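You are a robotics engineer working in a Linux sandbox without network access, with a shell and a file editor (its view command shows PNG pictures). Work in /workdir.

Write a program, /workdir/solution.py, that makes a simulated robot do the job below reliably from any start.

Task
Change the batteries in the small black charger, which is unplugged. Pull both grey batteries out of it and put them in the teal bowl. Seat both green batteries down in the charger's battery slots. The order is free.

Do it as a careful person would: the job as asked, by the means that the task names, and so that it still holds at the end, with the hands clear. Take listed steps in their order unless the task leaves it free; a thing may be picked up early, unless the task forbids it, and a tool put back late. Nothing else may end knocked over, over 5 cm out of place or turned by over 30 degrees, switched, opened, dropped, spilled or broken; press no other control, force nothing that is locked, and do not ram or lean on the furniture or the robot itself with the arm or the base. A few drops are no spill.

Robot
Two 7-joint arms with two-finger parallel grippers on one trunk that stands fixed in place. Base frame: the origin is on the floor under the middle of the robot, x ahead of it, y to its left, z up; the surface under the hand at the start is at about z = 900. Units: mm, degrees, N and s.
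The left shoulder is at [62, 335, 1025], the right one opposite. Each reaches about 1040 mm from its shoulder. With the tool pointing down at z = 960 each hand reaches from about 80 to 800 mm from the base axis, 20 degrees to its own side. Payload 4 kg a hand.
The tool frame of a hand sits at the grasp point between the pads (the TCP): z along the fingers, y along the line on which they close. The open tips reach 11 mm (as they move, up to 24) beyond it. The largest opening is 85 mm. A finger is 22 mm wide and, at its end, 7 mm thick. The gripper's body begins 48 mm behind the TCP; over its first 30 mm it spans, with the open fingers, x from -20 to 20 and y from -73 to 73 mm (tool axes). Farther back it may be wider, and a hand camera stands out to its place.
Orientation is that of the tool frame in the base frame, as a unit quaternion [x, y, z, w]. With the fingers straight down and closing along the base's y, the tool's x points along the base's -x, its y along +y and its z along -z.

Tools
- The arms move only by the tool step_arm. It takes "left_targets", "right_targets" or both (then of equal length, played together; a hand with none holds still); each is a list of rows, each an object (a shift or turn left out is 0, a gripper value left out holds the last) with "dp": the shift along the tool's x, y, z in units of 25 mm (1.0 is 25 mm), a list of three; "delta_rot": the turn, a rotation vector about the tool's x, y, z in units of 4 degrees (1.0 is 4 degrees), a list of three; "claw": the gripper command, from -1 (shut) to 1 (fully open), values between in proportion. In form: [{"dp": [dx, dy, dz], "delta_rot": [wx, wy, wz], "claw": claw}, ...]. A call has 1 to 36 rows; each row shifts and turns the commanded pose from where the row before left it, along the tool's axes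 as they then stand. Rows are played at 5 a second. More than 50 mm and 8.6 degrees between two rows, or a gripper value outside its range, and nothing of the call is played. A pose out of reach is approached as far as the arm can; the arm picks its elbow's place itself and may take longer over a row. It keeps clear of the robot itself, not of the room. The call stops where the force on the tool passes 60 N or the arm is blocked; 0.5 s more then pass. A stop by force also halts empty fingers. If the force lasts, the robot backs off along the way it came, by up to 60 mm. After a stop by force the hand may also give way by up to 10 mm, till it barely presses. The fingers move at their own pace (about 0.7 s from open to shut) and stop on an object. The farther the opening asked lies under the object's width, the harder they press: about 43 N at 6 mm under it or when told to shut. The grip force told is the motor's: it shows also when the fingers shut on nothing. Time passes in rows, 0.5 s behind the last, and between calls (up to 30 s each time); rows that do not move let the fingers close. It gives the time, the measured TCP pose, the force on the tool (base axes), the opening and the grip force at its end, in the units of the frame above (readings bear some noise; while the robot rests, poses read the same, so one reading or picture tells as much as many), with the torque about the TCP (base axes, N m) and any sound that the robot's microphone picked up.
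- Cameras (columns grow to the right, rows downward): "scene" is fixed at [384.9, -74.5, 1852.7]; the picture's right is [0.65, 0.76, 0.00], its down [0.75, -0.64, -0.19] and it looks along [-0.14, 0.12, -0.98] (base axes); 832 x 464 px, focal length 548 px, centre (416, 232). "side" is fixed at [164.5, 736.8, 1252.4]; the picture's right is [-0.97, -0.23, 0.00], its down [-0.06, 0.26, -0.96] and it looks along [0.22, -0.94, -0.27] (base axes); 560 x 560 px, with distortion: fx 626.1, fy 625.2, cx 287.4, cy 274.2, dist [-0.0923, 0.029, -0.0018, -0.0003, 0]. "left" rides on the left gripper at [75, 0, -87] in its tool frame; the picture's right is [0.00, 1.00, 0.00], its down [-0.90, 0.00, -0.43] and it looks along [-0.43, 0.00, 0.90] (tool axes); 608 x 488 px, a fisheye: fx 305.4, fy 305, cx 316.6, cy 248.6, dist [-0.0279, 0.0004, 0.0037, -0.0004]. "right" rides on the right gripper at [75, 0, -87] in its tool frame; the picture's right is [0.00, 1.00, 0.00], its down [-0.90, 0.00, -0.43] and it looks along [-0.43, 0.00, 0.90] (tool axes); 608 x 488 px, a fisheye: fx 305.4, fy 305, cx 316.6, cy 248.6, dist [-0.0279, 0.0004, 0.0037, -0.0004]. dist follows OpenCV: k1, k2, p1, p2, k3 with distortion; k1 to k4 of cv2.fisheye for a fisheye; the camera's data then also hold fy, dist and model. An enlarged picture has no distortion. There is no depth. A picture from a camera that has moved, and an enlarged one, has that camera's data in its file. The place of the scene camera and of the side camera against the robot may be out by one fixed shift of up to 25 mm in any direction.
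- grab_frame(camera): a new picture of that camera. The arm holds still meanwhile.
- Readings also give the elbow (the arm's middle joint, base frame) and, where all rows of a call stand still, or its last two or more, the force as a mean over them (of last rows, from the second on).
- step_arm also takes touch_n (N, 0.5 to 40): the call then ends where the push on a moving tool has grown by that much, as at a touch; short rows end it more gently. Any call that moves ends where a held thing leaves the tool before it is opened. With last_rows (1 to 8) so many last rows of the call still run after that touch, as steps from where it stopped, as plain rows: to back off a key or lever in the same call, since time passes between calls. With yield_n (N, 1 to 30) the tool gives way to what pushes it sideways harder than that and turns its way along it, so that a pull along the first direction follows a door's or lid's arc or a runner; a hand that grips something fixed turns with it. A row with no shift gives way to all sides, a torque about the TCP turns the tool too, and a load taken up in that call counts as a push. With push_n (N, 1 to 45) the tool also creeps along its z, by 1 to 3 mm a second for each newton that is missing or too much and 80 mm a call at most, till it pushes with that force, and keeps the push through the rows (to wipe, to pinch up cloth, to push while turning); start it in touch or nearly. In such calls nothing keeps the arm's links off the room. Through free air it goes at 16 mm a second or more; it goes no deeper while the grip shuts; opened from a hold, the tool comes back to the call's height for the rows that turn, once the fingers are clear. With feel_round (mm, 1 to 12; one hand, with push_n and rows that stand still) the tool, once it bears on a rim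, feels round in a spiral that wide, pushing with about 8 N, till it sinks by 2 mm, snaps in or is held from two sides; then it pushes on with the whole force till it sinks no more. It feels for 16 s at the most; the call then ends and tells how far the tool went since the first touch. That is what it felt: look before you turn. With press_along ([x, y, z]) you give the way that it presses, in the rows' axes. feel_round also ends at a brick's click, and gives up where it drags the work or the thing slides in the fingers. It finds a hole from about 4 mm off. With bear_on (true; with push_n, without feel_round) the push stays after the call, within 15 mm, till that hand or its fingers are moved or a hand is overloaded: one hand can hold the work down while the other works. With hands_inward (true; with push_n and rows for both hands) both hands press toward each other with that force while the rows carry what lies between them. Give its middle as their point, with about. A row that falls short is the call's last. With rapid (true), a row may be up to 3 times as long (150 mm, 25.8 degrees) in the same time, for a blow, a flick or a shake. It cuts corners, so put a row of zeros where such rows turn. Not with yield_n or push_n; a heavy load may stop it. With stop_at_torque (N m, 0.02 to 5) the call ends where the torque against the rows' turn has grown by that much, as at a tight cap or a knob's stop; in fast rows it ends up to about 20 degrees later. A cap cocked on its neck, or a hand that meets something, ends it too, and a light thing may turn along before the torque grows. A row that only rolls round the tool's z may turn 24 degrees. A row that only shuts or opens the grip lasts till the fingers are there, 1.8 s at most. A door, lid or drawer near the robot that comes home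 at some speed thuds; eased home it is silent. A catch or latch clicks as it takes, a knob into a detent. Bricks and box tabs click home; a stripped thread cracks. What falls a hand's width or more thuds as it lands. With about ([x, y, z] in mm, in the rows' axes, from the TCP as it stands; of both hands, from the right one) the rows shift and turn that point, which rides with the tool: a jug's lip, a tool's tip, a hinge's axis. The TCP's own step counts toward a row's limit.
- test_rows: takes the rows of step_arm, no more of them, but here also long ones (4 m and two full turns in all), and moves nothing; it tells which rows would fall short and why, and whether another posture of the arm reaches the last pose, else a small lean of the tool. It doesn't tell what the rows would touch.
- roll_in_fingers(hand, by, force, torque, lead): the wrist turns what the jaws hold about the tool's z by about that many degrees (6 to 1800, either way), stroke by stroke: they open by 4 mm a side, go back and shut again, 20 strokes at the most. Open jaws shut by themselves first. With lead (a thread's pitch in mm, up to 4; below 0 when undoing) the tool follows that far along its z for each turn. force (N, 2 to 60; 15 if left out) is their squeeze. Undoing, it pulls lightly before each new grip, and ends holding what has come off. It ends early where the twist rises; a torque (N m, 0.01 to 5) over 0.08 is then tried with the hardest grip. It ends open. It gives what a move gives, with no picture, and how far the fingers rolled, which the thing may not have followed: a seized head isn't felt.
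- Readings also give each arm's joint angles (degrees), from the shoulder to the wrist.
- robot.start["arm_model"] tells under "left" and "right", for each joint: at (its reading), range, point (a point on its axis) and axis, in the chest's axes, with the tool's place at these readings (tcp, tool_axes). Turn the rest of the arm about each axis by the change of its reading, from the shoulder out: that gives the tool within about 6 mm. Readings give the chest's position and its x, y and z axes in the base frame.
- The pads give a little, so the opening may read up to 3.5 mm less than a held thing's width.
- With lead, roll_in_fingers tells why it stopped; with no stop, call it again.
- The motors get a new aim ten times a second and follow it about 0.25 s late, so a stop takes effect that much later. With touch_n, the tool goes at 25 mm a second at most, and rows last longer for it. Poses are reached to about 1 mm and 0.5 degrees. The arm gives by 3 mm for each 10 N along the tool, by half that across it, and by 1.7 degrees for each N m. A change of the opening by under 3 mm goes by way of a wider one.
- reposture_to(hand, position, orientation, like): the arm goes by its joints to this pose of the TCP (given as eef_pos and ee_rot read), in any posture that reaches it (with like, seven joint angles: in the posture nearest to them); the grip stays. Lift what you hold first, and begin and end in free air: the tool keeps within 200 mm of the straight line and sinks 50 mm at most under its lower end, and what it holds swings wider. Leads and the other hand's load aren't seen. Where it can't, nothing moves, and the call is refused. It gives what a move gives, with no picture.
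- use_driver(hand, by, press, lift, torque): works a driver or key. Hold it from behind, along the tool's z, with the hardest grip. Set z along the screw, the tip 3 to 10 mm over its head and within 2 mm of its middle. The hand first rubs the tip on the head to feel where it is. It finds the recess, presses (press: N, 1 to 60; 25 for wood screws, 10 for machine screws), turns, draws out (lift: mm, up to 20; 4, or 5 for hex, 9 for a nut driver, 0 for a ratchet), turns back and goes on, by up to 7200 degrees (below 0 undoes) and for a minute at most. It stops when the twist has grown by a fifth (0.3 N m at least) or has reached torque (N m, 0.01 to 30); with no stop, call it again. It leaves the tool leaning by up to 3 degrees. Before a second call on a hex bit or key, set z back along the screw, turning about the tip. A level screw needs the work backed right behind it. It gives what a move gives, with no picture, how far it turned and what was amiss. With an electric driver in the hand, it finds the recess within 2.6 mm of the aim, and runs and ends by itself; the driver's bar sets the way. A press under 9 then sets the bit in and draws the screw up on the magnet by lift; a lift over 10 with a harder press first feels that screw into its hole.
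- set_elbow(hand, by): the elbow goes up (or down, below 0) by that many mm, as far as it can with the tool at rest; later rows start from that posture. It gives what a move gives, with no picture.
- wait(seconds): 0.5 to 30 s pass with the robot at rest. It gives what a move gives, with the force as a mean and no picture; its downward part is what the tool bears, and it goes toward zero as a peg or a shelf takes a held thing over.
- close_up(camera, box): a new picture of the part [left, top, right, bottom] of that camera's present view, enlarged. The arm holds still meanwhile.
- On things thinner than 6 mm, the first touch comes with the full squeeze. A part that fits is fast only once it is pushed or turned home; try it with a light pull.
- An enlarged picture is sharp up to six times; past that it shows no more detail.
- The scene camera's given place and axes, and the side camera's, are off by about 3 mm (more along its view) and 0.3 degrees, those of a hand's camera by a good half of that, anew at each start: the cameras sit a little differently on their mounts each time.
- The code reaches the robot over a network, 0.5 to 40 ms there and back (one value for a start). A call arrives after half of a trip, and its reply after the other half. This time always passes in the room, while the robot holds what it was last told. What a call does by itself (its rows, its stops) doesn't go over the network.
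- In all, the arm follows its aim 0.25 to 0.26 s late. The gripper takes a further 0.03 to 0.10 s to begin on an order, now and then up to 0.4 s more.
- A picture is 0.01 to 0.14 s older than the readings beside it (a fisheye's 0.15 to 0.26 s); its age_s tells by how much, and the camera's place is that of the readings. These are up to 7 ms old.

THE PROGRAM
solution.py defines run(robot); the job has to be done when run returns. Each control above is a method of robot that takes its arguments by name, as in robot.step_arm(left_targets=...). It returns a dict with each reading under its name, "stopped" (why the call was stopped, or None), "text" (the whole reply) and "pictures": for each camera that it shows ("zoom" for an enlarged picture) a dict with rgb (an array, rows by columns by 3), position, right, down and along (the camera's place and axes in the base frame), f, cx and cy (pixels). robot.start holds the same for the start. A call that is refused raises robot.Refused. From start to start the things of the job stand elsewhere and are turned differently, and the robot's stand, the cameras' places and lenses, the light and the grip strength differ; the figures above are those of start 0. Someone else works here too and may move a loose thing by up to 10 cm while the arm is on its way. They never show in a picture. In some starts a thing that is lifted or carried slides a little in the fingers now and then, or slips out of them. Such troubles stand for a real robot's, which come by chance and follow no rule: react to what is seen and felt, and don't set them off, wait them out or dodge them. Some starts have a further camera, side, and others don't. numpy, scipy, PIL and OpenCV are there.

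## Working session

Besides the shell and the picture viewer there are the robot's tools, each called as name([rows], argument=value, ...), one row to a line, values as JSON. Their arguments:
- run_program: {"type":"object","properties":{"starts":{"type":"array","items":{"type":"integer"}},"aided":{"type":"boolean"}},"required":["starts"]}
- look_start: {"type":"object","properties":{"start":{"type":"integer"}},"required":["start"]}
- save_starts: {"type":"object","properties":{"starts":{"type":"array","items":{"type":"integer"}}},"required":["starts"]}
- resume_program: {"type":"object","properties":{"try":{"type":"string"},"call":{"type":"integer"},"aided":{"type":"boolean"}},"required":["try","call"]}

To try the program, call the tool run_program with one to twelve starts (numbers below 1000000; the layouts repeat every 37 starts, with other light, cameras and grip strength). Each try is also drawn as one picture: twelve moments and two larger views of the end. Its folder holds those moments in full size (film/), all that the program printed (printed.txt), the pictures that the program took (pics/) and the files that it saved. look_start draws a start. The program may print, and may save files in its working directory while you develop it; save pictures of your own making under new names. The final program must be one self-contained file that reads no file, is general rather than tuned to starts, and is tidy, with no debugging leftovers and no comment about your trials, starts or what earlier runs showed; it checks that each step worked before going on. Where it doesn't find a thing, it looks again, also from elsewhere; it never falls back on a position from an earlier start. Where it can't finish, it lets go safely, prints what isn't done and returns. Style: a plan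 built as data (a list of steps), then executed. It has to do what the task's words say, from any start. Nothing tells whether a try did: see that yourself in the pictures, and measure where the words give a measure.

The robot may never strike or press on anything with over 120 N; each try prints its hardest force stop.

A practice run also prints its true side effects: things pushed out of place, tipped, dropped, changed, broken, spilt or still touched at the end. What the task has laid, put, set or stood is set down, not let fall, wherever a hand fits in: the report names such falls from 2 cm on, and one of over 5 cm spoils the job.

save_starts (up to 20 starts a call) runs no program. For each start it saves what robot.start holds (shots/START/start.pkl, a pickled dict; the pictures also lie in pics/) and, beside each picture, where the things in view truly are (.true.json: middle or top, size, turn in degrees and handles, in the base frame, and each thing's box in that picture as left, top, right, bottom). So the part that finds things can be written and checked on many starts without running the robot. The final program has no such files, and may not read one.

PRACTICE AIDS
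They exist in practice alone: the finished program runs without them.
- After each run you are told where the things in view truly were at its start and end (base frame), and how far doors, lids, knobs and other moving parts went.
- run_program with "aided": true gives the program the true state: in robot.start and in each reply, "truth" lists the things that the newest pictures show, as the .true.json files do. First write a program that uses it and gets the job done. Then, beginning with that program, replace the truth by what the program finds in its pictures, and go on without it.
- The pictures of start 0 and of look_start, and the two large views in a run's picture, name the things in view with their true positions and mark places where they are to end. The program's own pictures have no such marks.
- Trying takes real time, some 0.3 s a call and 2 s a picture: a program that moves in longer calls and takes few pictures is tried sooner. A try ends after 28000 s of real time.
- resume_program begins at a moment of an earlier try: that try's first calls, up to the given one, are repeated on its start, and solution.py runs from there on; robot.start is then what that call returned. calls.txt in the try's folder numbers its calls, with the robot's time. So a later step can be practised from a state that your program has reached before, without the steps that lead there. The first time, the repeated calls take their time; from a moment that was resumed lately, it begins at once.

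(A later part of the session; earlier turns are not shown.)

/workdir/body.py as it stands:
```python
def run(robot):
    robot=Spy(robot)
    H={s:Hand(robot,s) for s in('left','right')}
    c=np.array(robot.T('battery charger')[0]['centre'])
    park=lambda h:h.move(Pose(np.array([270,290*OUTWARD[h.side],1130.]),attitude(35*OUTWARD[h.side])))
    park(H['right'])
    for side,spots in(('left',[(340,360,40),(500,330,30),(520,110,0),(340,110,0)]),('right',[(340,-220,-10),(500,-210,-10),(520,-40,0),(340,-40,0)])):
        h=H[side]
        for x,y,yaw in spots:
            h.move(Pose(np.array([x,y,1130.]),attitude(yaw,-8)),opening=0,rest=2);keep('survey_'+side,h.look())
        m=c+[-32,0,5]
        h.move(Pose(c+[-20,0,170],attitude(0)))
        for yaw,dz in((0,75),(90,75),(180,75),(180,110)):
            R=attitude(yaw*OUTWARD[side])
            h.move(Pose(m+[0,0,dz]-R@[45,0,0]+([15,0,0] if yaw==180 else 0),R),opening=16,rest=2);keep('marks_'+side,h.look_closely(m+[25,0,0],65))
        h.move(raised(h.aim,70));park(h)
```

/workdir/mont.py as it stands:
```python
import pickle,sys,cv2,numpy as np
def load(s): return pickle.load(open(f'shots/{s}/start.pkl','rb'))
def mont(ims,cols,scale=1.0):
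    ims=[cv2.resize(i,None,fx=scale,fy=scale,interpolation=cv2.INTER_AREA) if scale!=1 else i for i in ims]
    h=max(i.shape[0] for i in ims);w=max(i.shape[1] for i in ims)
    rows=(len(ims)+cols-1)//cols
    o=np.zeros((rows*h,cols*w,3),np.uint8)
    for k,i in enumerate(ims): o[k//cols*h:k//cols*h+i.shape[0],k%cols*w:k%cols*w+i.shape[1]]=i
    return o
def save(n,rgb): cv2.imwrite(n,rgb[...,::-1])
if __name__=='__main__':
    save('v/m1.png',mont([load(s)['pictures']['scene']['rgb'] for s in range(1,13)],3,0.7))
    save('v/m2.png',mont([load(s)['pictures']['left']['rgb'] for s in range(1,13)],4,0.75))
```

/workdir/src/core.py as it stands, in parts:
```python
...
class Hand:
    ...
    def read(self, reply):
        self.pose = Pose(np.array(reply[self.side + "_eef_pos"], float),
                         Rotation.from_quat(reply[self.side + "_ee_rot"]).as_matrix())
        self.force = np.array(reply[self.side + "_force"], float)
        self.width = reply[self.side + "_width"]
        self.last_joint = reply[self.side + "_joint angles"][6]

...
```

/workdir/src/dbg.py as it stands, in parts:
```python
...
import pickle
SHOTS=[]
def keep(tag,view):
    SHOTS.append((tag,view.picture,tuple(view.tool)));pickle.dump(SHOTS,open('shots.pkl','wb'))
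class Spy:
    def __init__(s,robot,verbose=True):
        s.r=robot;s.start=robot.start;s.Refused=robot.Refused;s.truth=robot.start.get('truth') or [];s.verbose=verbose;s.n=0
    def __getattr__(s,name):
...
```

run_program(starts=[1,3,7,10,18,33], aided=true)

```text
start 1: the program crashed; ended at 2 s after 1 calls; force stops 0; side effects: none; picture: runs/007_start1/film.png
truly, at the start (base frame, mm): spent battery middle [637.0, -32.0, 932.0], turned 90.0 degrees; teal baby bowl middle [386.0, -41.0, 921.0], turned 141.0 degrees; spent battery middle [637.0, -8.0, 932.0], turned 90.0 degrees; rechargeable battery middle [557.0, 304.0, 907.0], turned 90.0 degrees; battery charger bay top [637.0, -20.0, 921.0], turned -90.0 degrees; rechargeable battery middle [399.0, 141.0, 907.0], turned 90.0 degrees; empty drink can middle [450.0, -320.0, 957.0], turned 90.0 degrees; iron heat dial middle [690.0, 235.0, 979.0], turned to 0.0 degrees (shut 0.0, open 270.0); iron middle [690.0, 250.0, 976.0], turned -90.0 degrees; battery charger middle [630.0, -20.0, 916.0], turned -90.0 degrees; battery charger right contact spring middle [665.0, -33.0, 928.0], slid to 0.9 (shut 0.0, open 4.0); battery charger left contact spring middle [665.0, -7.0, 928.0], slid to 0.9 (shut 0.0, open 4.0); face flannel middle [654.0, 449.0, 901.0]
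truly, at the end (base frame, mm): spent battery middle [637.0, -32.0, 932.0], turned 90.0 degrees; teal baby bowl middle [386.0, -41.0, 921.0], turned 141.0 degrees; spent battery middle [637.0, -8.0, 932.0], turned 90.0 degrees; rechargeable battery middle [557.0, 304.0, 907.0], turned 90.0 degrees; battery charger bay top [637.0, -20.0, 921.0], turned -90.0 degrees; rechargeable battery middle [399.0, 141.0, 907.0], turned 90.0 degrees; empty drink can middle [450.0, -320.0, 957.0], turned 90.0 degrees; iron heat dial middle [690.0, 235.0, 979.0], turned to 0.0 degrees (shut 0.0, open 270.0); iron middle [690.0, 250.0, 976.0], turned -90.0 degrees; can crusher lever middle [638.0, -500.0, 1153.0], turned to 50.0 degrees (shut -8.0, open 50.0); face flannel middle [654.0, 449.0, 901.0]
truly, parts that move: iron heat dial turns from 0 (shut) to 270 (open) degrees: 0 at the start, 0 to 0 on the way, 0 at the end; battery charger right contact spring slides from 0 (shut) to 4 (open) mm: 0.9 at the start, 0.9 to 0.9 on the way, 0.9 at the end; battery charger left contact spring slides from 0 (shut) to 4 (open) mm: 0.9 at the start, 0.9 to 0.9 on the way, 0.9 at the end; can crusher lever turns from -8 (shut) to 50 (open) degrees: 50 at the start, 50 to 50 on the way, 50 at the end
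Traceback (most recent call last):
  File "solution.py", line 308, in run
    park(H['right'])
    ~~~~^^^^^^^^^^^^
  File "solution.py", line 307, in <lambda>
    park=lambda h:h.move(Pose(np.array([270,290*OUTWARD[h.side],1130.]),attitude(35*OUTWARD[h.side])))
                  ~~~~~~^^^^^^^^^^^^^^^^^^^^^^^^^^^^^^^^^^^^^^^^^^^^^^^^^^^^^^^^^^^^^^^^^^^^^^^^^^^^^^
  File "solution.py", line 238, in move
    stop = self.play(rows, **({"touch_n": touch} if touch else {}))
  File "solution.py", line 224, in play
    reply = self.robot.step_arm(**{self.side + "_targets": rows[first:first + 36]}, **options)
  File "solution.py", line 291, in call
    print(f"  #{s.n} t{d['time_s']} {side[0]} n{len(k[side+'_targets'])} {d[side+'_eef_pos']} yaw{y:.1f} lean{np.round(np.degrees(l[:2]),1)} F{d[side+'_force']} w{d[side+'_width']} {st} {extra or ''}",s.brief())
                                                                                                                                                                                                         ~~~~~~~^^
  File "solution.py", line 300, in brief
    new=sorted(cur-getattr(s,'seen',set()));s.seen=cur
               ~~~^~~~~~~~~~~~~~~~~~~~~~~~
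TypeError: unsupported operand type(s) for -: 'set' and 'function'

start 3: the program crashed; ended at 3 s after 1 calls; force stops 0; side effects: none; picture: runs/007_start3/film.png
truly, at the start (base frame, mm): spent battery middle [587.0, 68.0, 932.0], turned 90.0 degrees; teal baby bowl middle [646.0, -205.0, 921.0], turned -165.0 degrees; spent battery middle [587.0, 92.0, 932.0], turned 90.0 degrees; rechargeable battery middle [497.0, 154.0, 907.0], turned 90.0 degrees; battery charger bay top [587.0, 80.0, 921.0], turned -90.0 degrees; rechargeable battery middle [537.0, 273.0, 907.0], turned 90.0 degrees; empty drink can middle [400.0, -220.0, 957.0], turned 90.0 degrees; iron heat dial middle [640.0, 335.0, 979.0], turned to 0.0 degrees (shut 0.0, open 270.0); battery charger middle [580.0, 80.0, 916.0], turned -90.0 degrees; battery charger left contact spring middle [615.0, 93.0, 928.0], slid to 0.9 (shut 0.0, open 4.0); battery charger right contact spring middle [615.0, 67.0, 928.0], slid to 0.9 (shut 0.0, open 4.0); iron middle [640.0, 350.0, 976.0], turned -90.0 degrees; can crusher lever middle [588.0, -400.0, 1153.0], turned to 50.0 degrees (shut -8.0, open 50.0); battery charger cord middle [674.0, 64.0, 922.0]; nappy unit top drawer middle [492.0, 304.0, 758.0], slid to 0.0 (shut 0.0, open 400.0); battery charger plug middle [760.0, 80.0, 921.0], turned -90.0 degrees
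truly, at the end (base frame, mm): spent battery middle [587.0, 68.0, 932.0], turned 90.0 degrees; teal baby bowl middle [646.0, -205.0, 921.0], turned -165.0 degrees; spent battery middle [587.0, 92.0, 932.0], turned 90.0 degrees; rechargeable battery middle [497.0, 154.0, 907.0], turned 90.0 degrees; battery charger bay top [587.0, 80.0, 921.0], turned -90.0 degrees; rechargeable battery middle [537.0, 273.0, 907.0], turned 90.0 degrees; empty drink can middle [400.0, -220.0, 957.0], turned 90.0 degrees; iron heat dial middle [640.0, 335.0, 979.0], turned to 0.0 degrees (shut 0.0, open 270.0); battery charger middle [580.0, 80.0, 916.0], turned -90.0 degrees; can crusher lever middle [588.0, -400.0, 1153.0], turned to 50.0 degrees (shut -8.0, open 50.0); battery charger left contact spring middle [615.0, 93.0, 928.0], slid to 0.9 (shut 0.0, open 4.0); battery charger right contact spring middle [615.0, 67.0, 928.0], slid to 0.9 (shut 0.0, open 4.0); iron middle [640.0, 350.0, 976.0], turned -90.0 degrees; battery charger cord middle [674.0, 64.0, 922.0]; nappy unit top drawer middle [492.0, 304.0, 758.0], slid to 0.0 (shut 0.0, open 400.0); dog unit drawer middle [491.0, -271.0, 756.0], slid to 0.0 (shut 0.0, open 400.0)
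truly, parts that move: iron heat dial turns from 0 (shut) to 270 (open) degrees: 0 at the start, 0 to 0 on the way, 0 at the end; battery charger left contact spring slides from 0 (shut) to 4 (open) mm: 0.9 at the start, 0.9 to 0.9 on the way, 0.9 at the end; battery charger right contact spring slides from 0 (shut) to 4 (open) mm: 0.9 at the start, 0.9 to 0.9 on the way, 0.9 at the end; can crusher lever turns from -8 (shut) to 50 (open) degrees: 50 at the start, 50 to 50 on the way, 50 at the end; nappy unit top drawer slides from 0 (shut) to 400 (open) mm: 0 at the start, 0 to 0 on the way, 0 at the end; dog unit drawer slides from 0 (shut) to 400 (open) mm: 0 at the start, 0 to 0 on the way, 0 at the end
Traceback (most recent call last):
  File "solution.py", line 308, in run
    park(H['right'])
    ~~~~^^^^^^^^^^^^
  File "solution.py", line 307, in <lambda>
    park=lambda h:h.move(Pose(np.array([270,290*OUTWARD[h.side],1130.]),attitude(35*OUTWARD[h.side])))
                  ~~~~~~^^^^^^^^^^^^^^^^^^^^^^^^^^^^^^^^^^^^^^^^^^^^^^^^^^^^^^^^^^^^^^^^^^^^^^^^^^^^^^
  File "solution.py", line 238, in move
    stop = self.play(rows, **({"touch_n": touch} if touch else {}))
  File "solution.py", line 224, in play
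    reply = self.robot.step_arm(**{self.side + "_targets": rows[first:first + 36]}, **options)
  File "solution.py", line 291, in call
    print(f"  #{s.n} t{d['time_s']} {side[0]} n{len(k[side+'_targets'])} {d[side+'_eef_pos']} yaw{y:.1f} lean{np.round(np.degrees(l[:2]),1)} F{d[side+'_force']} w{d[side+'_width']} {st} {extra or ''}",s.brief())
                                                                                                                                                                                                         ~~~~~~~^^
  File "solution.py", line 300, in brief
    new=sorted(cur-getattr(s,'seen',set()));s.seen=cur
               ~~~^~~~~~~~~~~~~~~~~~~~~~~~
TypeError: unsupported operand type(s) for -: 'set' and 'function'

start 7: the program crashed; ended at 2 s after 1 calls; force stops 0; side effects: none; picture: runs/007_start7/film.png
truly, at the start (base frame, mm): spent battery middle [537.0, 18.0, 932.0], turned 90.0 degrees; teal baby bowl middle [347.0, -69.0, 921.0], turned 128.0 degrees; spent battery middle [537.0, 42.0, 932.0], turned 90.0 degrees; rechargeable battery middle [324.0, 322.0, 907.0], turned 90.0 degrees; battery charger bay top [537.0, 30.0, 921.0], turned -90.0 degrees; rechargeable battery middle [558.0, 136.0, 907.0], turned 90.0 degrees; empty drink can middle [350.0, -270.0, 957.0], turned 90.0 degrees; battery charger right contact spring middle [565.0, 17.0, 928.0], slid to 0.9 (shut 0.0, open 4.0); battery charger middle [530.0, 30.0, 916.0], turned -90.0 degrees; battery charger left contact spring middle [565.0, 43.0, 928.0], slid to 0.9 (shut 0.0, open 4.0); battery charger cord middle [624.0, 14.0, 922.0]; can crusher lever middle [538.0, -450.0, 1153.0], turned to 50.0 degrees (shut -8.0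, open 50.0); iron heat dial middle [590.0, 285.0, 979.0], turned to 0.0 degrees (shut 0.0, open 270.0); battery charger plug middle [710.0, 30.0, 921.0], turned -90.0 degrees; iron middle [590.0, 300.0, 976.0], turned -90.0 degrees; dog unit drawer middle [441.0, -321.0, 756.0], slid to 0.0 (shut 0.0, open 400.0)
truly, at the end (base frame, mm): spent battery middle [537.0, 18.0, 932.0], turned 90.0 degrees; teal baby bowl middle [347.0, -69.0, 921.0], turned 128.0 degrees; spent battery middle [537.0, 42.0, 932.0], turned 90.0 degrees; rechargeable battery middle [324.0, 322.0, 907.0], turned 90.0 degrees; battery charger bay top [537.0, 30.0, 921.0], turned -90.0 degrees; rechargeable battery middle [558.0, 136.0, 907.0], turned 90.0 degrees; empty drink can middle [350.0, -270.0, 957.0], turned 90.0 degrees; can crusher lever middle [538.0, -450.0, 1153.0], turned to 50.0 degrees (shut -8.0, open 50.0); iron heat dial middle [590.0, 285.0, 979.0], turned to 0.0 degrees (shut 0.0, open 270.0); battery charger middle [530.0, 30.0, 916.0], turned -90.0 degrees; battery charger left contact spring middle [565.0, 43.0, 928.0], slid to 0.9 (shut 0.0, open 4.0); iron middle [590.0, 300.0, 976.0], turned -90.0 degrees; battery charger right contact spring middle [565.0, 17.0, 928.0], slid to 0.9 (shut 0.0, open 4.0); dog unit drawer middle [441.0, -321.0, 756.0], slid to 0.0 (shut 0.0, open 400.0); battery charger cord middle [624.0, 14.0, 922.0]
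truly, parts that move: battery charger right contact spring slides from 0 (shut) to 4 (open) mm: 0.9 at the start, 0.9 to 0.9 on the way, 0.9 at the end; battery charger left contact spring slides from 0 (shut) to 4 (open) mm: 0.9 at the start, 0.9 to 0.9 on the way, 0.9 at the end; can crusher lever turns from -8 (shut) to 50 (open) degrees: 50 at the start, 50 to 50 on the way, 50 at the end; iron heat dial turns from 0 (shut) to 270 (open) degrees: 0 at the start, 0 to 0 on the way, 0 at the end; dog unit drawer slides from 0 (shut) to 400 (open) mm: 0 at the start, 0 to 0 on the way, 0 at the end
Traceback (most recent call last):
  File "solution.py", line 308, in run
    park(H['right'])
    ~~~~^^^^^^^^^^^^
  File "solution.py", line 307, in <lambda>
    park=lambda h:h.move(Pose(np.array([270,290*OUTWARD[h.side],1130.]),attitude(35*OUTWARD[h.side])))
                  ~~~~~~^^^^^^^^^^^^^^^^^^^^^^^^^^^^^^^^^^^^^^^^^^^^^^^^^^^^^^^^^^^^^^^^^^^^^^^^^^^^^^
  File "solution.py", line 238, in move
    stop = self.play(rows, **({"touch_n": touch} if touch else {}))
  File "solution.py", line 224, in play
    reply = self.robot.step_arm(**{self.side + "_targets": rows[first:first + 36]}, **options)
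  File "solution.py", line 291, in call
    print(f"  #{s.n} t{d['time_s']} {side[0]} n{len(k[side+'_targets'])} {d[side+'_eef_pos']} yaw{y:.1f} lean{np.round(np.degrees(l[:2]),1)} F{d[side+'_force']} w{d[side+'_width']} {st} {extra or ''}",s.brief())
                                                                                                                                                                                                         ~~~~~~~^^
  File "solution.py", line 300, in brief
    new=sorted(cur-getattr(s,'seen',set()));s.seen=cur
               ~~~^~~~~~~~~~~~~~~~~~~~~~~~
TypeError: unsupported operand type(s) for -: 'set' and 'function'

start 10: the program crashed; ended at 2 s after 1 calls; force stops 0; side effects: none; picture: runs/007_start10/film.png
truly, at the start (base frame, mm): spent battery middle [587.0, 18.0, 932.0], turned 90.0 degrees; teal baby bowl middle [516.0, -320.0, 921.0], turned 3.0 degrees; spent battery middle [587.0, 42.0, 932.0], turned 90.0 degrees; rechargeable battery middle [446.0, 120.0, 907.0], turned 90.0 degrees; battery charger bay top [587.0, 30.0, 921.0], turned -90.0 degrees; rechargeable battery middle [296.0, -12.0, 907.0], turned 90.0 degrees; empty drink can middle [400.0, -270.0, 957.0], turned 90.0 degrees; battery charger middle [580.0, 30.0, 916.0], turned -90.0 degrees; battery charger left contact spring middle [615.0, 43.0, 928.0], slid to 0.9 (shut 0.0, open 4.0); battery charger right contact spring middle [615.0, 17.0, 928.0], slid to 0.9 (shut 0.0, open 4.0); iron heat dial middle [640.0, 285.0, 979.0], turned to 0.0 degrees (shut 0.0, open 270.0); can crusher lever middle [588.0, -450.0, 1153.0], turned to 50.0 degrees (shut -8.0, open 50.0); iron middle [640.0, 300.0, 976.0], turned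 -90.0 degrees; battery charger cord middle [674.0, 14.0, 922.0]; nappy unit top drawer middle [492.0, 254.0, 758.0], slid to 0.0 (shut 0.0, open 400.0)
truly, at the end (base frame, mm): spent battery middle [587.0, 18.0, 932.0], turned 90.0 degrees; teal baby bowl middle [516.0, -320.0, 921.0], turned 3.0 degrees; spent battery middle [587.0, 42.0, 932.0], turned 90.0 degrees; rechargeable battery middle [446.0, 120.0, 907.0], turned 90.0 degrees; battery charger bay top [587.0, 30.0, 921.0], turned -90.0 degrees; rechargeable battery middle [296.0, -12.0, 907.0], turned 90.0 degrees; empty drink can middle [400.0, -270.0, 957.0], turned 90.0 degrees; battery charger middle [580.0, 30.0, 916.0], turned -90.0 degrees; battery charger left contact spring middle [615.0, 43.0, 928.0], slid to 0.9 (shut 0.0, open 4.0); battery charger right contact spring middle [615.0, 17.0, 928.0], slid to 0.9 (shut 0.0, open 4.0); can crusher lever middle [588.0, -450.0, 1153.0], turned to 50.0 degrees (shut -8.0, open 50.0); iron heat dial middle [640.0, 285.0, 979.0], turned to 0.0 degrees (shut 0.0, open 270.0); iron middle [640.0, 300.0, 976.0], turned -90.0 degrees; battery charger cord middle [674.0, 14.0, 922.0]; dog unit drawer middle [491.0, -321.0, 756.0], slid to 0.0 (shut 0.0, open 400.0); nappy unit top drawer middle [492.0, 254.0, 758.0], slid to 0.0 (shut 0.0, open 400.0)
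truly, parts that move: battery charger left contact spring slides from 0 (shut) to 4 (open) mm: 0.9 at the start, 0.9 to 0.9 on the way, 0.9 at the end; battery charger right contact spring slides from 0 (shut) to 4 (open) mm: 0.9 at the start, 0.9 to 0.9 on the way, 0.9 at the end; iron heat dial turns from 0 (shut) to 270 (open) degrees: 0 at the start, 0 to 0 on the way, 0 at the end; can crusher lever turns from -8 (shut) to 50 (open) degrees: 50 at the start, 50 to 50 on the way, 50 at the end; nappy unit top drawer slides from 0 (shut) to 400 (open) mm: 0 at the start, 0 to 0 on the way, 0 at the end; dog unit drawer slides from 0 (shut) to 400 (open) mm: 0 at the start, 0 to 0 on the way, 0 at the end
Traceback (most recent call last):
  File "solution.py", line 308, in run
    park(H['right'])
    ~~~~^^^^^^^^^^^^
  File "solution.py", line 307, in <lambda>
    park=lambda h:h.move(Pose(np.array([270,290*OUTWARD[h.side],1130.]),attitude(35*OUTWARD[h.side])))
                  ~~~~~~^^^^^^^^^^^^^^^^^^^^^^^^^^^^^^^^^^^^^^^^^^^^^^^^^^^^^^^^^^^^^^^^^^^^^^^^^^^^^^
  File "solution.py", line 238, in move
    stop = self.play(rows, **({"touch_n": touch} if touch else {}))
  File "solution.py", line 224, in play
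    reply = self.robot.step_arm(**{self.side + "_targets": rows[first:first + 36]}, **options)
  File "solution.py", line 291, in call
    print(f"  #{s.n} t{d['time_s']} {side[0]} n{len(k[side+'_targets'])} {d[side+'_eef_pos']} yaw{y:.1f} lean{np.round(np.degrees(l[:2]),1)} F{d[side+'_force']} w{d[side+'_width']} {st} {extra or ''}",s.brief())
                                                                                                                                                                                                         ~~~~~~~^^
  File "solution.py", line 300, in brief
    new=sorted(cur-getattr(s,'seen',set()));s.seen=cur
               ~~~^~~~~~~~~~~~~~~~~~~~~~~~
TypeError: unsupported operand type(s) for -: 'set' and 'function'

start 18: the program crashed; ended at 2 s after 1 calls; force stops 0; side effects: none; picture: runs/007_start18/film.png
truly, at the start (base frame, mm): spent battery middle [637.0, 18.0, 932.0], turned 90.0 degrees; teal baby bowl middle [570.0, -274.0, 921.0], turned -23.0 degrees; spent battery middle [637.0, 42.0, 932.0], turned 90.0 degrees; rechargeable battery middle [541.0, 161.0, 907.0], turned 90.0 degrees; battery charger bay top [637.0, 30.0, 921.0], turned -90.0 degrees; rechargeable battery middle [443.0, -132.0, 907.0], turned 90.0 degrees; empty drink can middle [450.0, -270.0, 957.0], turned 90.0 degrees; can crusher lever middle [638.0, -450.0, 1153.0], turned to 50.0 degrees (shut -8.0, open 50.0); iron heat dial middle [690.0, 285.0, 979.0], turned to 0.0 degrees (shut 0.0, open 270.0); battery charger middle [630.0, 30.0, 916.0], turned -90.0 degrees; battery charger left contact spring middle [665.0, 43.0, 928.0], slid to 0.9 (shut 0.0, open 4.0); battery charger right contact spring middle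 [665.0, 17.0, 928.0], slid to 0.9 (shut 0.0, open 4.0); iron middle [690.0, 300.0, 976.0], turned -90.0 degrees; battery charger cord middle [724.0, 14.0, 922.0]; nappy unit top drawer middle [542.0, 254.0, 758.0], slid to 0.0 (shut 0.0, open 400.0); dog unit drawer middle [541.0, -321.0, 756.0], slid to 0.0 (shut 0.0, open 400.0)
truly, at the end (base frame, mm): spent battery middle [637.0, 18.0, 932.0], turned 90.0 degrees; teal baby bowl middle [570.0, -274.0, 921.0], turned -23.0 degrees; spent battery middle [637.0, 42.0, 932.0], turned 90.0 degrees; rechargeable battery middle [541.0, 161.0, 907.0], turned 90.0 degrees; battery charger bay top [637.0, 30.0, 921.0], turned -90.0 degrees; rechargeable battery middle [443.0, -132.0, 907.0], turned 90.0 degrees; empty drink can middle [450.0, -270.0, 957.0], turned 90.0 degrees; iron heat dial middle [690.0, 285.0, 979.0], turned to 0.0 degrees (shut 0.0, open 270.0); battery charger middle [630.0, 30.0, 916.0], turned -90.0 degrees; battery charger left contact spring middle [665.0, 43.0, 928.0], slid to 0.9 (shut 0.0, open 4.0); battery charger right contact spring middle [665.0, 17.0, 928.0], slid to 0.9 (shut 0.0, open 4.0); iron middle [690.0, 300.0, 976.0], turned -90.0 degrees; battery charger cord middle [724.0, 14.0, 922.0]; nappy unit top drawer middle [542.0, 254.0, 758.0], slid to 0.0 (shut 0.0, open 400.0); can crusher lever middle [638.0, -450.0, 1153.0], turned to 50.0 degrees (shut -8.0, open 50.0)
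truly, parts that move: can crusher lever turns from -8 (shut) to 50 (open) degrees: 50 at the start, 50 to 50 on the way, 50 at the end; iron heat dial turns from 0 (shut) to 270 (open) degrees: 0 at the start, 0 to 0 on the way, 0 at the end; battery charger left contact spring slides from 0 (shut) to 4 (open) mm: 0.9 at the start, 0.9 to 0.9 on the way, 0.9 at the end; battery charger right contact spring slides from 0 (shut) to 4 (open) mm: 0.9 at the start, 0.9 to 0.9 on the way, 0.9 at the end; nappy unit top drawer slides from 0 (shut) to 400 (open) mm: 0 at the start, 0 to 0 on the way, 0 at the end; dog unit drawer slides from 0 (shut) to 400 (open) mm: 0 at the start, 0 to 0 on the way, 0 at the end
Traceback (most recent call last):
  File "solution.py", line 308, in run
    park(H['right'])
    ~~~~^^^^^^^^^^^^
  File "solution.py", line 307, in <lambda>
    park=lambda h:h.move(Pose(np.array([270,290*OUTWARD[h.side],1130.]),attitude(35*OUTWARD[h.side])))
                  ~~~~~~^^^^^^^^^^^^^^^^^^^^^^^^^^^^^^^^^^^^^^^^^^^^^^^^^^^^^^^^^^^^^^^^^^^^^^^^^^^^^^
  File "solution.py", line 238, in move
    stop = self.play(rows, **({"touch_n": touch} if touch else {}))
  File "solution.py", line 224, in play
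    reply = self.robot.step_arm(**{self.side + "_targets": rows[first:first + 36]}, **options)
  File "solution.py", line 291, in call
    print(f"  #{s.n} t{d['time_s']} {side[0]} n{len(k[side+'_targets'])} {d[side+'_eef_pos']} yaw{y:.1f} lean{np.round(np.degrees(l[:2]),1)} F{d[side+'_force']} w{d[side+'_width']} {st} {extra or ''}",s.brief())
                                                                                                                                                                                                         ~~~~~~~^^
  File "solution.py", line 300, in brief
    new=sorted(cur-getattr(s,'seen',set()));s.seen=cur
               ~~~^~~~~~~~~~~~~~~~~~~~~~~~
TypeError: unsupported operand type(s) for -: 'set' and 'function'

start 33: the program crashed; ended at 2 s after 1 calls; force stops 0; side effects: none; picture: runs/007_start33/film.png
truly, at the start (base frame, mm): spent battery middle [637.0, 68.0, 932.0], turned 90.0 degrees; teal baby bowl middle [410.0, 6.0, 921.0], turned -121.0 degrees; spent battery middle [637.0, 92.0, 932.0], turned 90.0 degrees; rechargeable battery middle [483.0, 436.0, 907.0], turned 90.0 degrees; battery charger bay top [637.0, 80.0, 921.0], turned -90.0 degrees; rechargeable battery middle [460.0, 227.0, 907.0], turned 90.0 degrees; empty drink can middle [450.0, -220.0, 957.0], turned 90.0 degrees; battery charger middle [630.0, 80.0, 916.0], turned -90.0 degrees; battery charger right contact spring middle [665.0, 67.0, 928.0], slid to 0.9 (shut 0.0, open 4.0); battery charger left contact spring middle [665.0, 93.0, 928.0], slid to 0.9 (shut 0.0, open 4.0); battery charger cord middle [724.0, 64.0, 922.0]; can crusher lever middle [638.0, -400.0, 1153.0], turned to 50.0 degrees (shut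 -8.0, open 50.0); iron heat dial middle [690.0, 335.0, 979.0], turned to 0.0 degrees (shut 0.0, open 270.0); iron middle [690.0, 350.0, 976.0], turned -90.0 degrees; battery charger plug middle [810.0, 80.0, 921.0], turned -90.0 degrees; dog unit drawer middle [541.0, -271.0, 756.0], slid to 0.0 (shut 0.0, open 400.0)
truly, at the end (base frame, mm): spent battery middle [637.0, 68.0, 932.0], turned 90.0 degrees; teal baby bowl middle [410.0, 6.0, 921.0], turned -121.0 degrees; spent battery middle [637.0, 92.0, 932.0], turned 90.0 degrees; rechargeable battery middle [483.0, 436.0, 907.0], turned 90.0 degrees; battery charger bay top [637.0, 80.0, 921.0], turned -90.0 degrees; rechargeable battery middle [460.0, 227.0, 907.0], turned 90.0 degrees; empty drink can middle [450.0, -220.0, 957.0], turned 90.0 degrees; iron heat dial middle [690.0, 335.0, 979.0], turned to 0.0 degrees (shut 0.0, open 270.0); can crusher lever middle [638.0, -400.0, 1153.0], turned to 50.0 degrees (shut -8.0, open 50.0); iron middle [690.0, 350.0, 976.0], turned -90.0 degrees; battery charger middle [630.0, 80.0, 916.0], turned -90.0 degrees; battery charger left contact spring middle [665.0, 93.0, 928.0], slid to 0.9 (shut 0.0, open 4.0); battery charger right contact spring middle [665.0, 67.0, 928.0], slid to 0.9 (shut 0.0, open 4.0)
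truly, parts that move: battery charger right contact spring slides from 0 (shut) to 4 (open) mm: 0.9 at the start, 0.9 to 0.9 on the way, 0.9 at the end; battery charger left contact spring slides from 0 (shut) to 4 (open) mm: 0.9 at the start, 0.9 to 0.9 on the way, 0.9 at the end; can crusher lever turns from -8 (shut) to 50 (open) degrees: 50 at the start, 50 to 50 on the way, 50 at the end; iron heat dial turns from 0 (shut) to 270 (open) degrees: 0 at the start, 0 to 0 on the way, 0 at the end; dog unit drawer slides from 0 (shut) to 400 (open) mm: 0 at the start, 0 to 0 on the way, 0 at the end
Traceback (most recent call last):
  File "solution.py", line 308, in run
    park(H['right'])
    ~~~~^^^^^^^^^^^^
  File "solution.py", line 307, in <lambda>
    park=lambda h:h.move(Pose(np.array([270,290*OUTWARD[h.side],1130.]),attitude(35*OUTWARD[h.side])))
                  ~~~~~~^^^^^^^^^^^^^^^^^^^^^^^^^^^^^^^^^^^^^^^^^^^^^^^^^^^^^^^^^^^^^^^^^^^^^^^^^^^^^^
  File "solution.py", line 238, in move
    stop = self.play(rows, **({"touch_n": touch} if touch else {}))
  File "solution.py", line 224, in play
    reply = self.robot.step_arm(**{self.side + "_targets": rows[first:first + 36]}, **options)
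  File "solution.py", line 291, in call
    print(f"  #{s.n} t{d['time_s']} {side[0]} n{len(k[side+'_targets'])} {d[side+'_eef_pos']} yaw{y:.1f} lean{np.round(np.degrees(l[:2]),1)} F{d[side+'_force']} w{d[side+'_width']} {st} {extra or ''}",s.brief())
                                                                                                                                                                                                         ~~~~~~~^^
  File "solution.py", line 300, in brief
    new=sorted(cur-getattr(s,'seen',set()));s.seen=cur
               ~~~^~~~~~~~~~~~~~~~~~~~~~~~
TypeError: unsupported operand type(s) for -: 'set' and 'function'
```

```bash
cd /workdir; python3 - <<'E'
s=open('src/dbg.py').read()
s=s.replace("s.verbose=verbose;s.n=0","s.verbose=verbose;s.n=0;s.seen=set()").replace("getattr(s,'seen',set())","s.seen")
s=s.replace("SHOTS=[]\n","SHOTS=[]\n_LOG=open('log.txt','w')\ndef print(*a): _LOG.write(' '.join(str(x) for x in a)+'\\n');_LOG.flush()\n")
open('src/dbg.py','w').write(s)
E
cat src/core.py src/dbg.py body.py > solution.py
```

```text
(no output)
```

run_program(starts=[7], aided=true)

```text
start 7: the program ran to its end; ended at 53 s after 39 calls; force stops 0; side effects: none; picture: runs/008_start7/film.png
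truly, at the start (base frame, mm): spent battery middle [537.0, 18.0, 932.0], turned 90.0 degrees; teal baby bowl middle [347.0, -69.0, 921.0], turned 128.0 degrees; spent battery middle [537.0, 42.0, 932.0], turned 90.0 degrees; rechargeable battery middle [324.0, 322.0, 907.0], turned 90.0 degrees; battery charger bay top [537.0, 30.0, 921.0], turned -90.0 degrees; rechargeable battery middle [558.0, 136.0, 907.0], turned 90.0 degrees; empty drink can middle [350.0, -270.0, 957.0], turned 90.0 degrees; battery charger right contact spring middle [565.0, 17.0, 928.0], slid to 0.9 (shut 0.0, open 4.0); battery charger middle [530.0, 30.0, 916.0], turned -90.0 degrees; battery charger left contact spring middle [565.0, 43.0, 928.0], slid to 0.9 (shut 0.0, open 4.0); battery charger cord middle [624.0, 14.0, 922.0]; can crusher lever middle [538.0, -450.0, 1153.0], turned to 50.0 degrees (shut -8.0, open 50.0); iron heat dial middle [590.0, 285.0, 979.0], turned to 0.0 degrees (shut 0.0, open 270.0); battery charger plug middle [710.0, 30.0, 921.0], turned -90.0 degrees; iron middle [590.0, 300.0, 976.0], turned -90.0 degrees; dog unit drawer middle [441.0, -321.0, 756.0], slid to 0.0 (shut 0.0, open 400.0)
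truly, at the end (base frame, mm): spent battery middle [537.0, 18.0, 932.0], turned 90.0 degrees; teal baby bowl middle [347.0, -69.0, 921.0], turned 128.0 degrees; spent battery middle [537.0, 42.0, 932.0], turned 90.0 degrees; rechargeable battery middle [324.0, 322.0, 907.0], turned 90.0 degrees; battery charger bay top [537.0, 30.0, 921.0], turned -90.0 degrees; rechargeable battery middle [558.0, 136.0, 907.0], turned 90.0 degrees; empty drink can middle [350.0, -270.0, 957.0], turned 90.0 degrees; can crusher lever middle [538.0, -450.0, 1153.0], turned to 50.0 degrees (shut -8.0, open 50.0); iron heat dial middle [590.0, 285.0, 979.0], turned to 0.0 degrees (shut 0.0, open 270.0); iron middle [590.0, 300.0, 976.0], turned -90.0 degrees; nappy unit top drawer middle [442.0, 254.0, 758.0], slid to 0.0 (shut 0.0, open 400.0); dog unit drawer middle [441.0, -321.0, 756.0], slid to 0.0 (shut 0.0, open 400.0); face flannel middle [554.0, 499.0, 901.0]; battery charger middle [530.0, 30.0, 916.0], turned -90.0 degrees; battery charger left contact spring middle [565.0, 43.0, 928.0], slid to 0.9 (shut 0.0, open 4.0); battery charger right contact spring middle [565.0, 17.0, 928.0], slid to 0.9 (shut 0.0, open 4.0)
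truly, parts that move: battery charger right contact spring slides from 0 (shut) to 4 (open) mm: 0.9 at the start, 0.9 to 0.9 on the way, 0.9 at the end; battery charger left contact spring slides from 0 (shut) to 4 (open) mm: 0.9 at the start, 0.9 to 0.9 on the way, 0.9 at the end; can crusher lever turns from -8 (shut) to 50 (open) degrees: 50 at the start, 50 to 50 on the way, 50 at the end; iron heat dial turns from 0 (shut) to 270 (open) degrees: 0 at the start, 0 to 0 on the way, 0 at the end; dog unit drawer slides from 0 (shut) to 400 (open) mm: 0 at the start, 0 to 0 on the way, 0 at the end; nappy unit top drawer slides from 0 (shut) to 400 (open) mm: 0 at the start, 0 to 0 on the way, 0 at the end
```

```bash
cd /workdir; d=$(ls -d runs/*_start7 | tail -1); ls $d; cut -c1-130 $d/log.txt; python3 -c "
import pickle
from mont import *
S=pickle.load(open('$d/shots.pkl','rb'))
save('v/m1.png',mont([s[1]['rgb'] for s in S],4,0.7))"
```

```text
calls.txt
film
film.png
log.txt
pics
printed.txt
shots.pkl
solution.py
  #1 t2.0 r n6 [268.0, -291.9, 1130.4] yaw-35.0 lean[ 0.2 -0.2] F[0.1, 0.5, -0.5] w85.0   | Sl0.9 Sr0.9 bw(347,-69,921)y128t0 ch(5
  #2 t4.2 l n8 [338.4, 357.0, 1128.5] yaw39.8 lean[ 5.  -6.1] F[-0.9, 0.3, -0.3] w0.0   
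  #4 t6.2 l n7 [497.6, 328.5, 1129.1] yaw30.3 lean[ 4.1 -7.1] F[-1.0, -0.7, 0.0] w0.0   | Sr0.9
  #6 t8.4 l n8 [520.2, 110.8, 1132.8] yaw-0.0 lean[ 0.  -7.8] F[-0.3, -0.6, 0.4] w0.0   
  #8 t10.4 l n7 [341.1, 108.4, 1130.7] yaw-0.0 lean[ 0.  -7.8] F[0.4, -0.2, 0.0] w0.0   
  #10 t12.0 l n5 [511.0, 27.6, 1088.3] yaw0.0 lean[0.1 0.2] F[-0.8, 0.4, 0.4] w0.0   
  #11 t13.6 l n5 [543.3, 29.0, 997.6] yaw-0.0 lean[ 0. -0.] F[0.5, 0.4, 0.5] w16.0   
  #13 t17.0 l n14 [497.8, 75.1, 995.6] yaw89.9 lean[-0.2 -0.1] F[0.1, 0.0, 0.6] w16.0   
  #15 t20.6 l n15 [468.5, 30.3, 996.4] yaw179.9 lean[-0.2 -0.2] F[-0.2, -0.3, -0.5] w16.0   
  #17 t21.9 l n3 [469.3, 31.0, 1030.7] yaw179.8 lean[-0.2 -0.2] F[0.6, -0.5, 0.3] w16.0   
  #19 t23.0 l n2 [468.2, 30.2, 1100.5] yaw-180.0 lean[ 0.1 -0. ] F[0.4, 0.4, -0.4] w16.0   
  #20 t27.6 l n20 [271.3, 288.8, 1129.8] yaw34.6 lean[-0.1 -0. ] F[-0.2, -0.4, 0.0] w16.0   
  #21 t29.3 r n6 [337.9, -219.8, 1129.9] yaw-10.0 lean[-1.5 -7.8] F[0.1, -0.1, 1.1] w0.1   
  #23 t31.3 r n7 [500.4, -209.0, 1132.4] yaw-10.0 lean[-1.5 -7.8] F[-0.1, 1.3, 0.0] w0.1   
  #25 t33.4 r n7 [519.7, -40.2, 1133.1] yaw-0.2 lean[-0.  -8.1] F[0.9, 0.2, -0.3] w0.1   
  #27 t35.4 r n7 [338.9, -40.6, 1131.1] yaw-0.2 lean[-0.  -8.1] F[0.0, -1.0, -0.1] w0.1   
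  #29 t37.0 r n5 [514.3, 30.3, 1084.3] yaw0.0 lean[-0.2  0.2] F[-0.7, 0.7, 0.6] w0.1   
  #30 t38.6 r n5 [545.0, 31.3, 996.3] yaw-0.0 lean[-0.1 -0. ] F[-0.3, 0.0, -0.4] w16.3   
  #32 t42.2 r n15 [496.6, -15.6, 997.0] yaw-89.8 lean[0.1 0.1] F[-0.7, -0.6, 0.2] w16.3   
  #34 t45.9 r n15 [467.6, 30.7, 996.0] yaw-179.9 lean[-0.2 -0. ] F[0.0, 0.2, 0.3] w16.3   
  #36 t47.1 r n3 [468.9, 29.9, 1032.4] yaw-179.9 lean[-0.1 -0.1] F[-0.4, -1.0, -0.1] w16.3   
  #38 t48.2 r n2 [469.1, 28.7, 1099.0] yaw-179.9 lean[-0.2 -0. ] F[0.0, -0.4, 0.1] w16.3   
  #39 t52.8 r n20 [272.1, -291.5, 1129.7] yaw-34.6 lean[ 0.4 -0.2] F[-0.3, 0.6, -0.3] w16.3   
```

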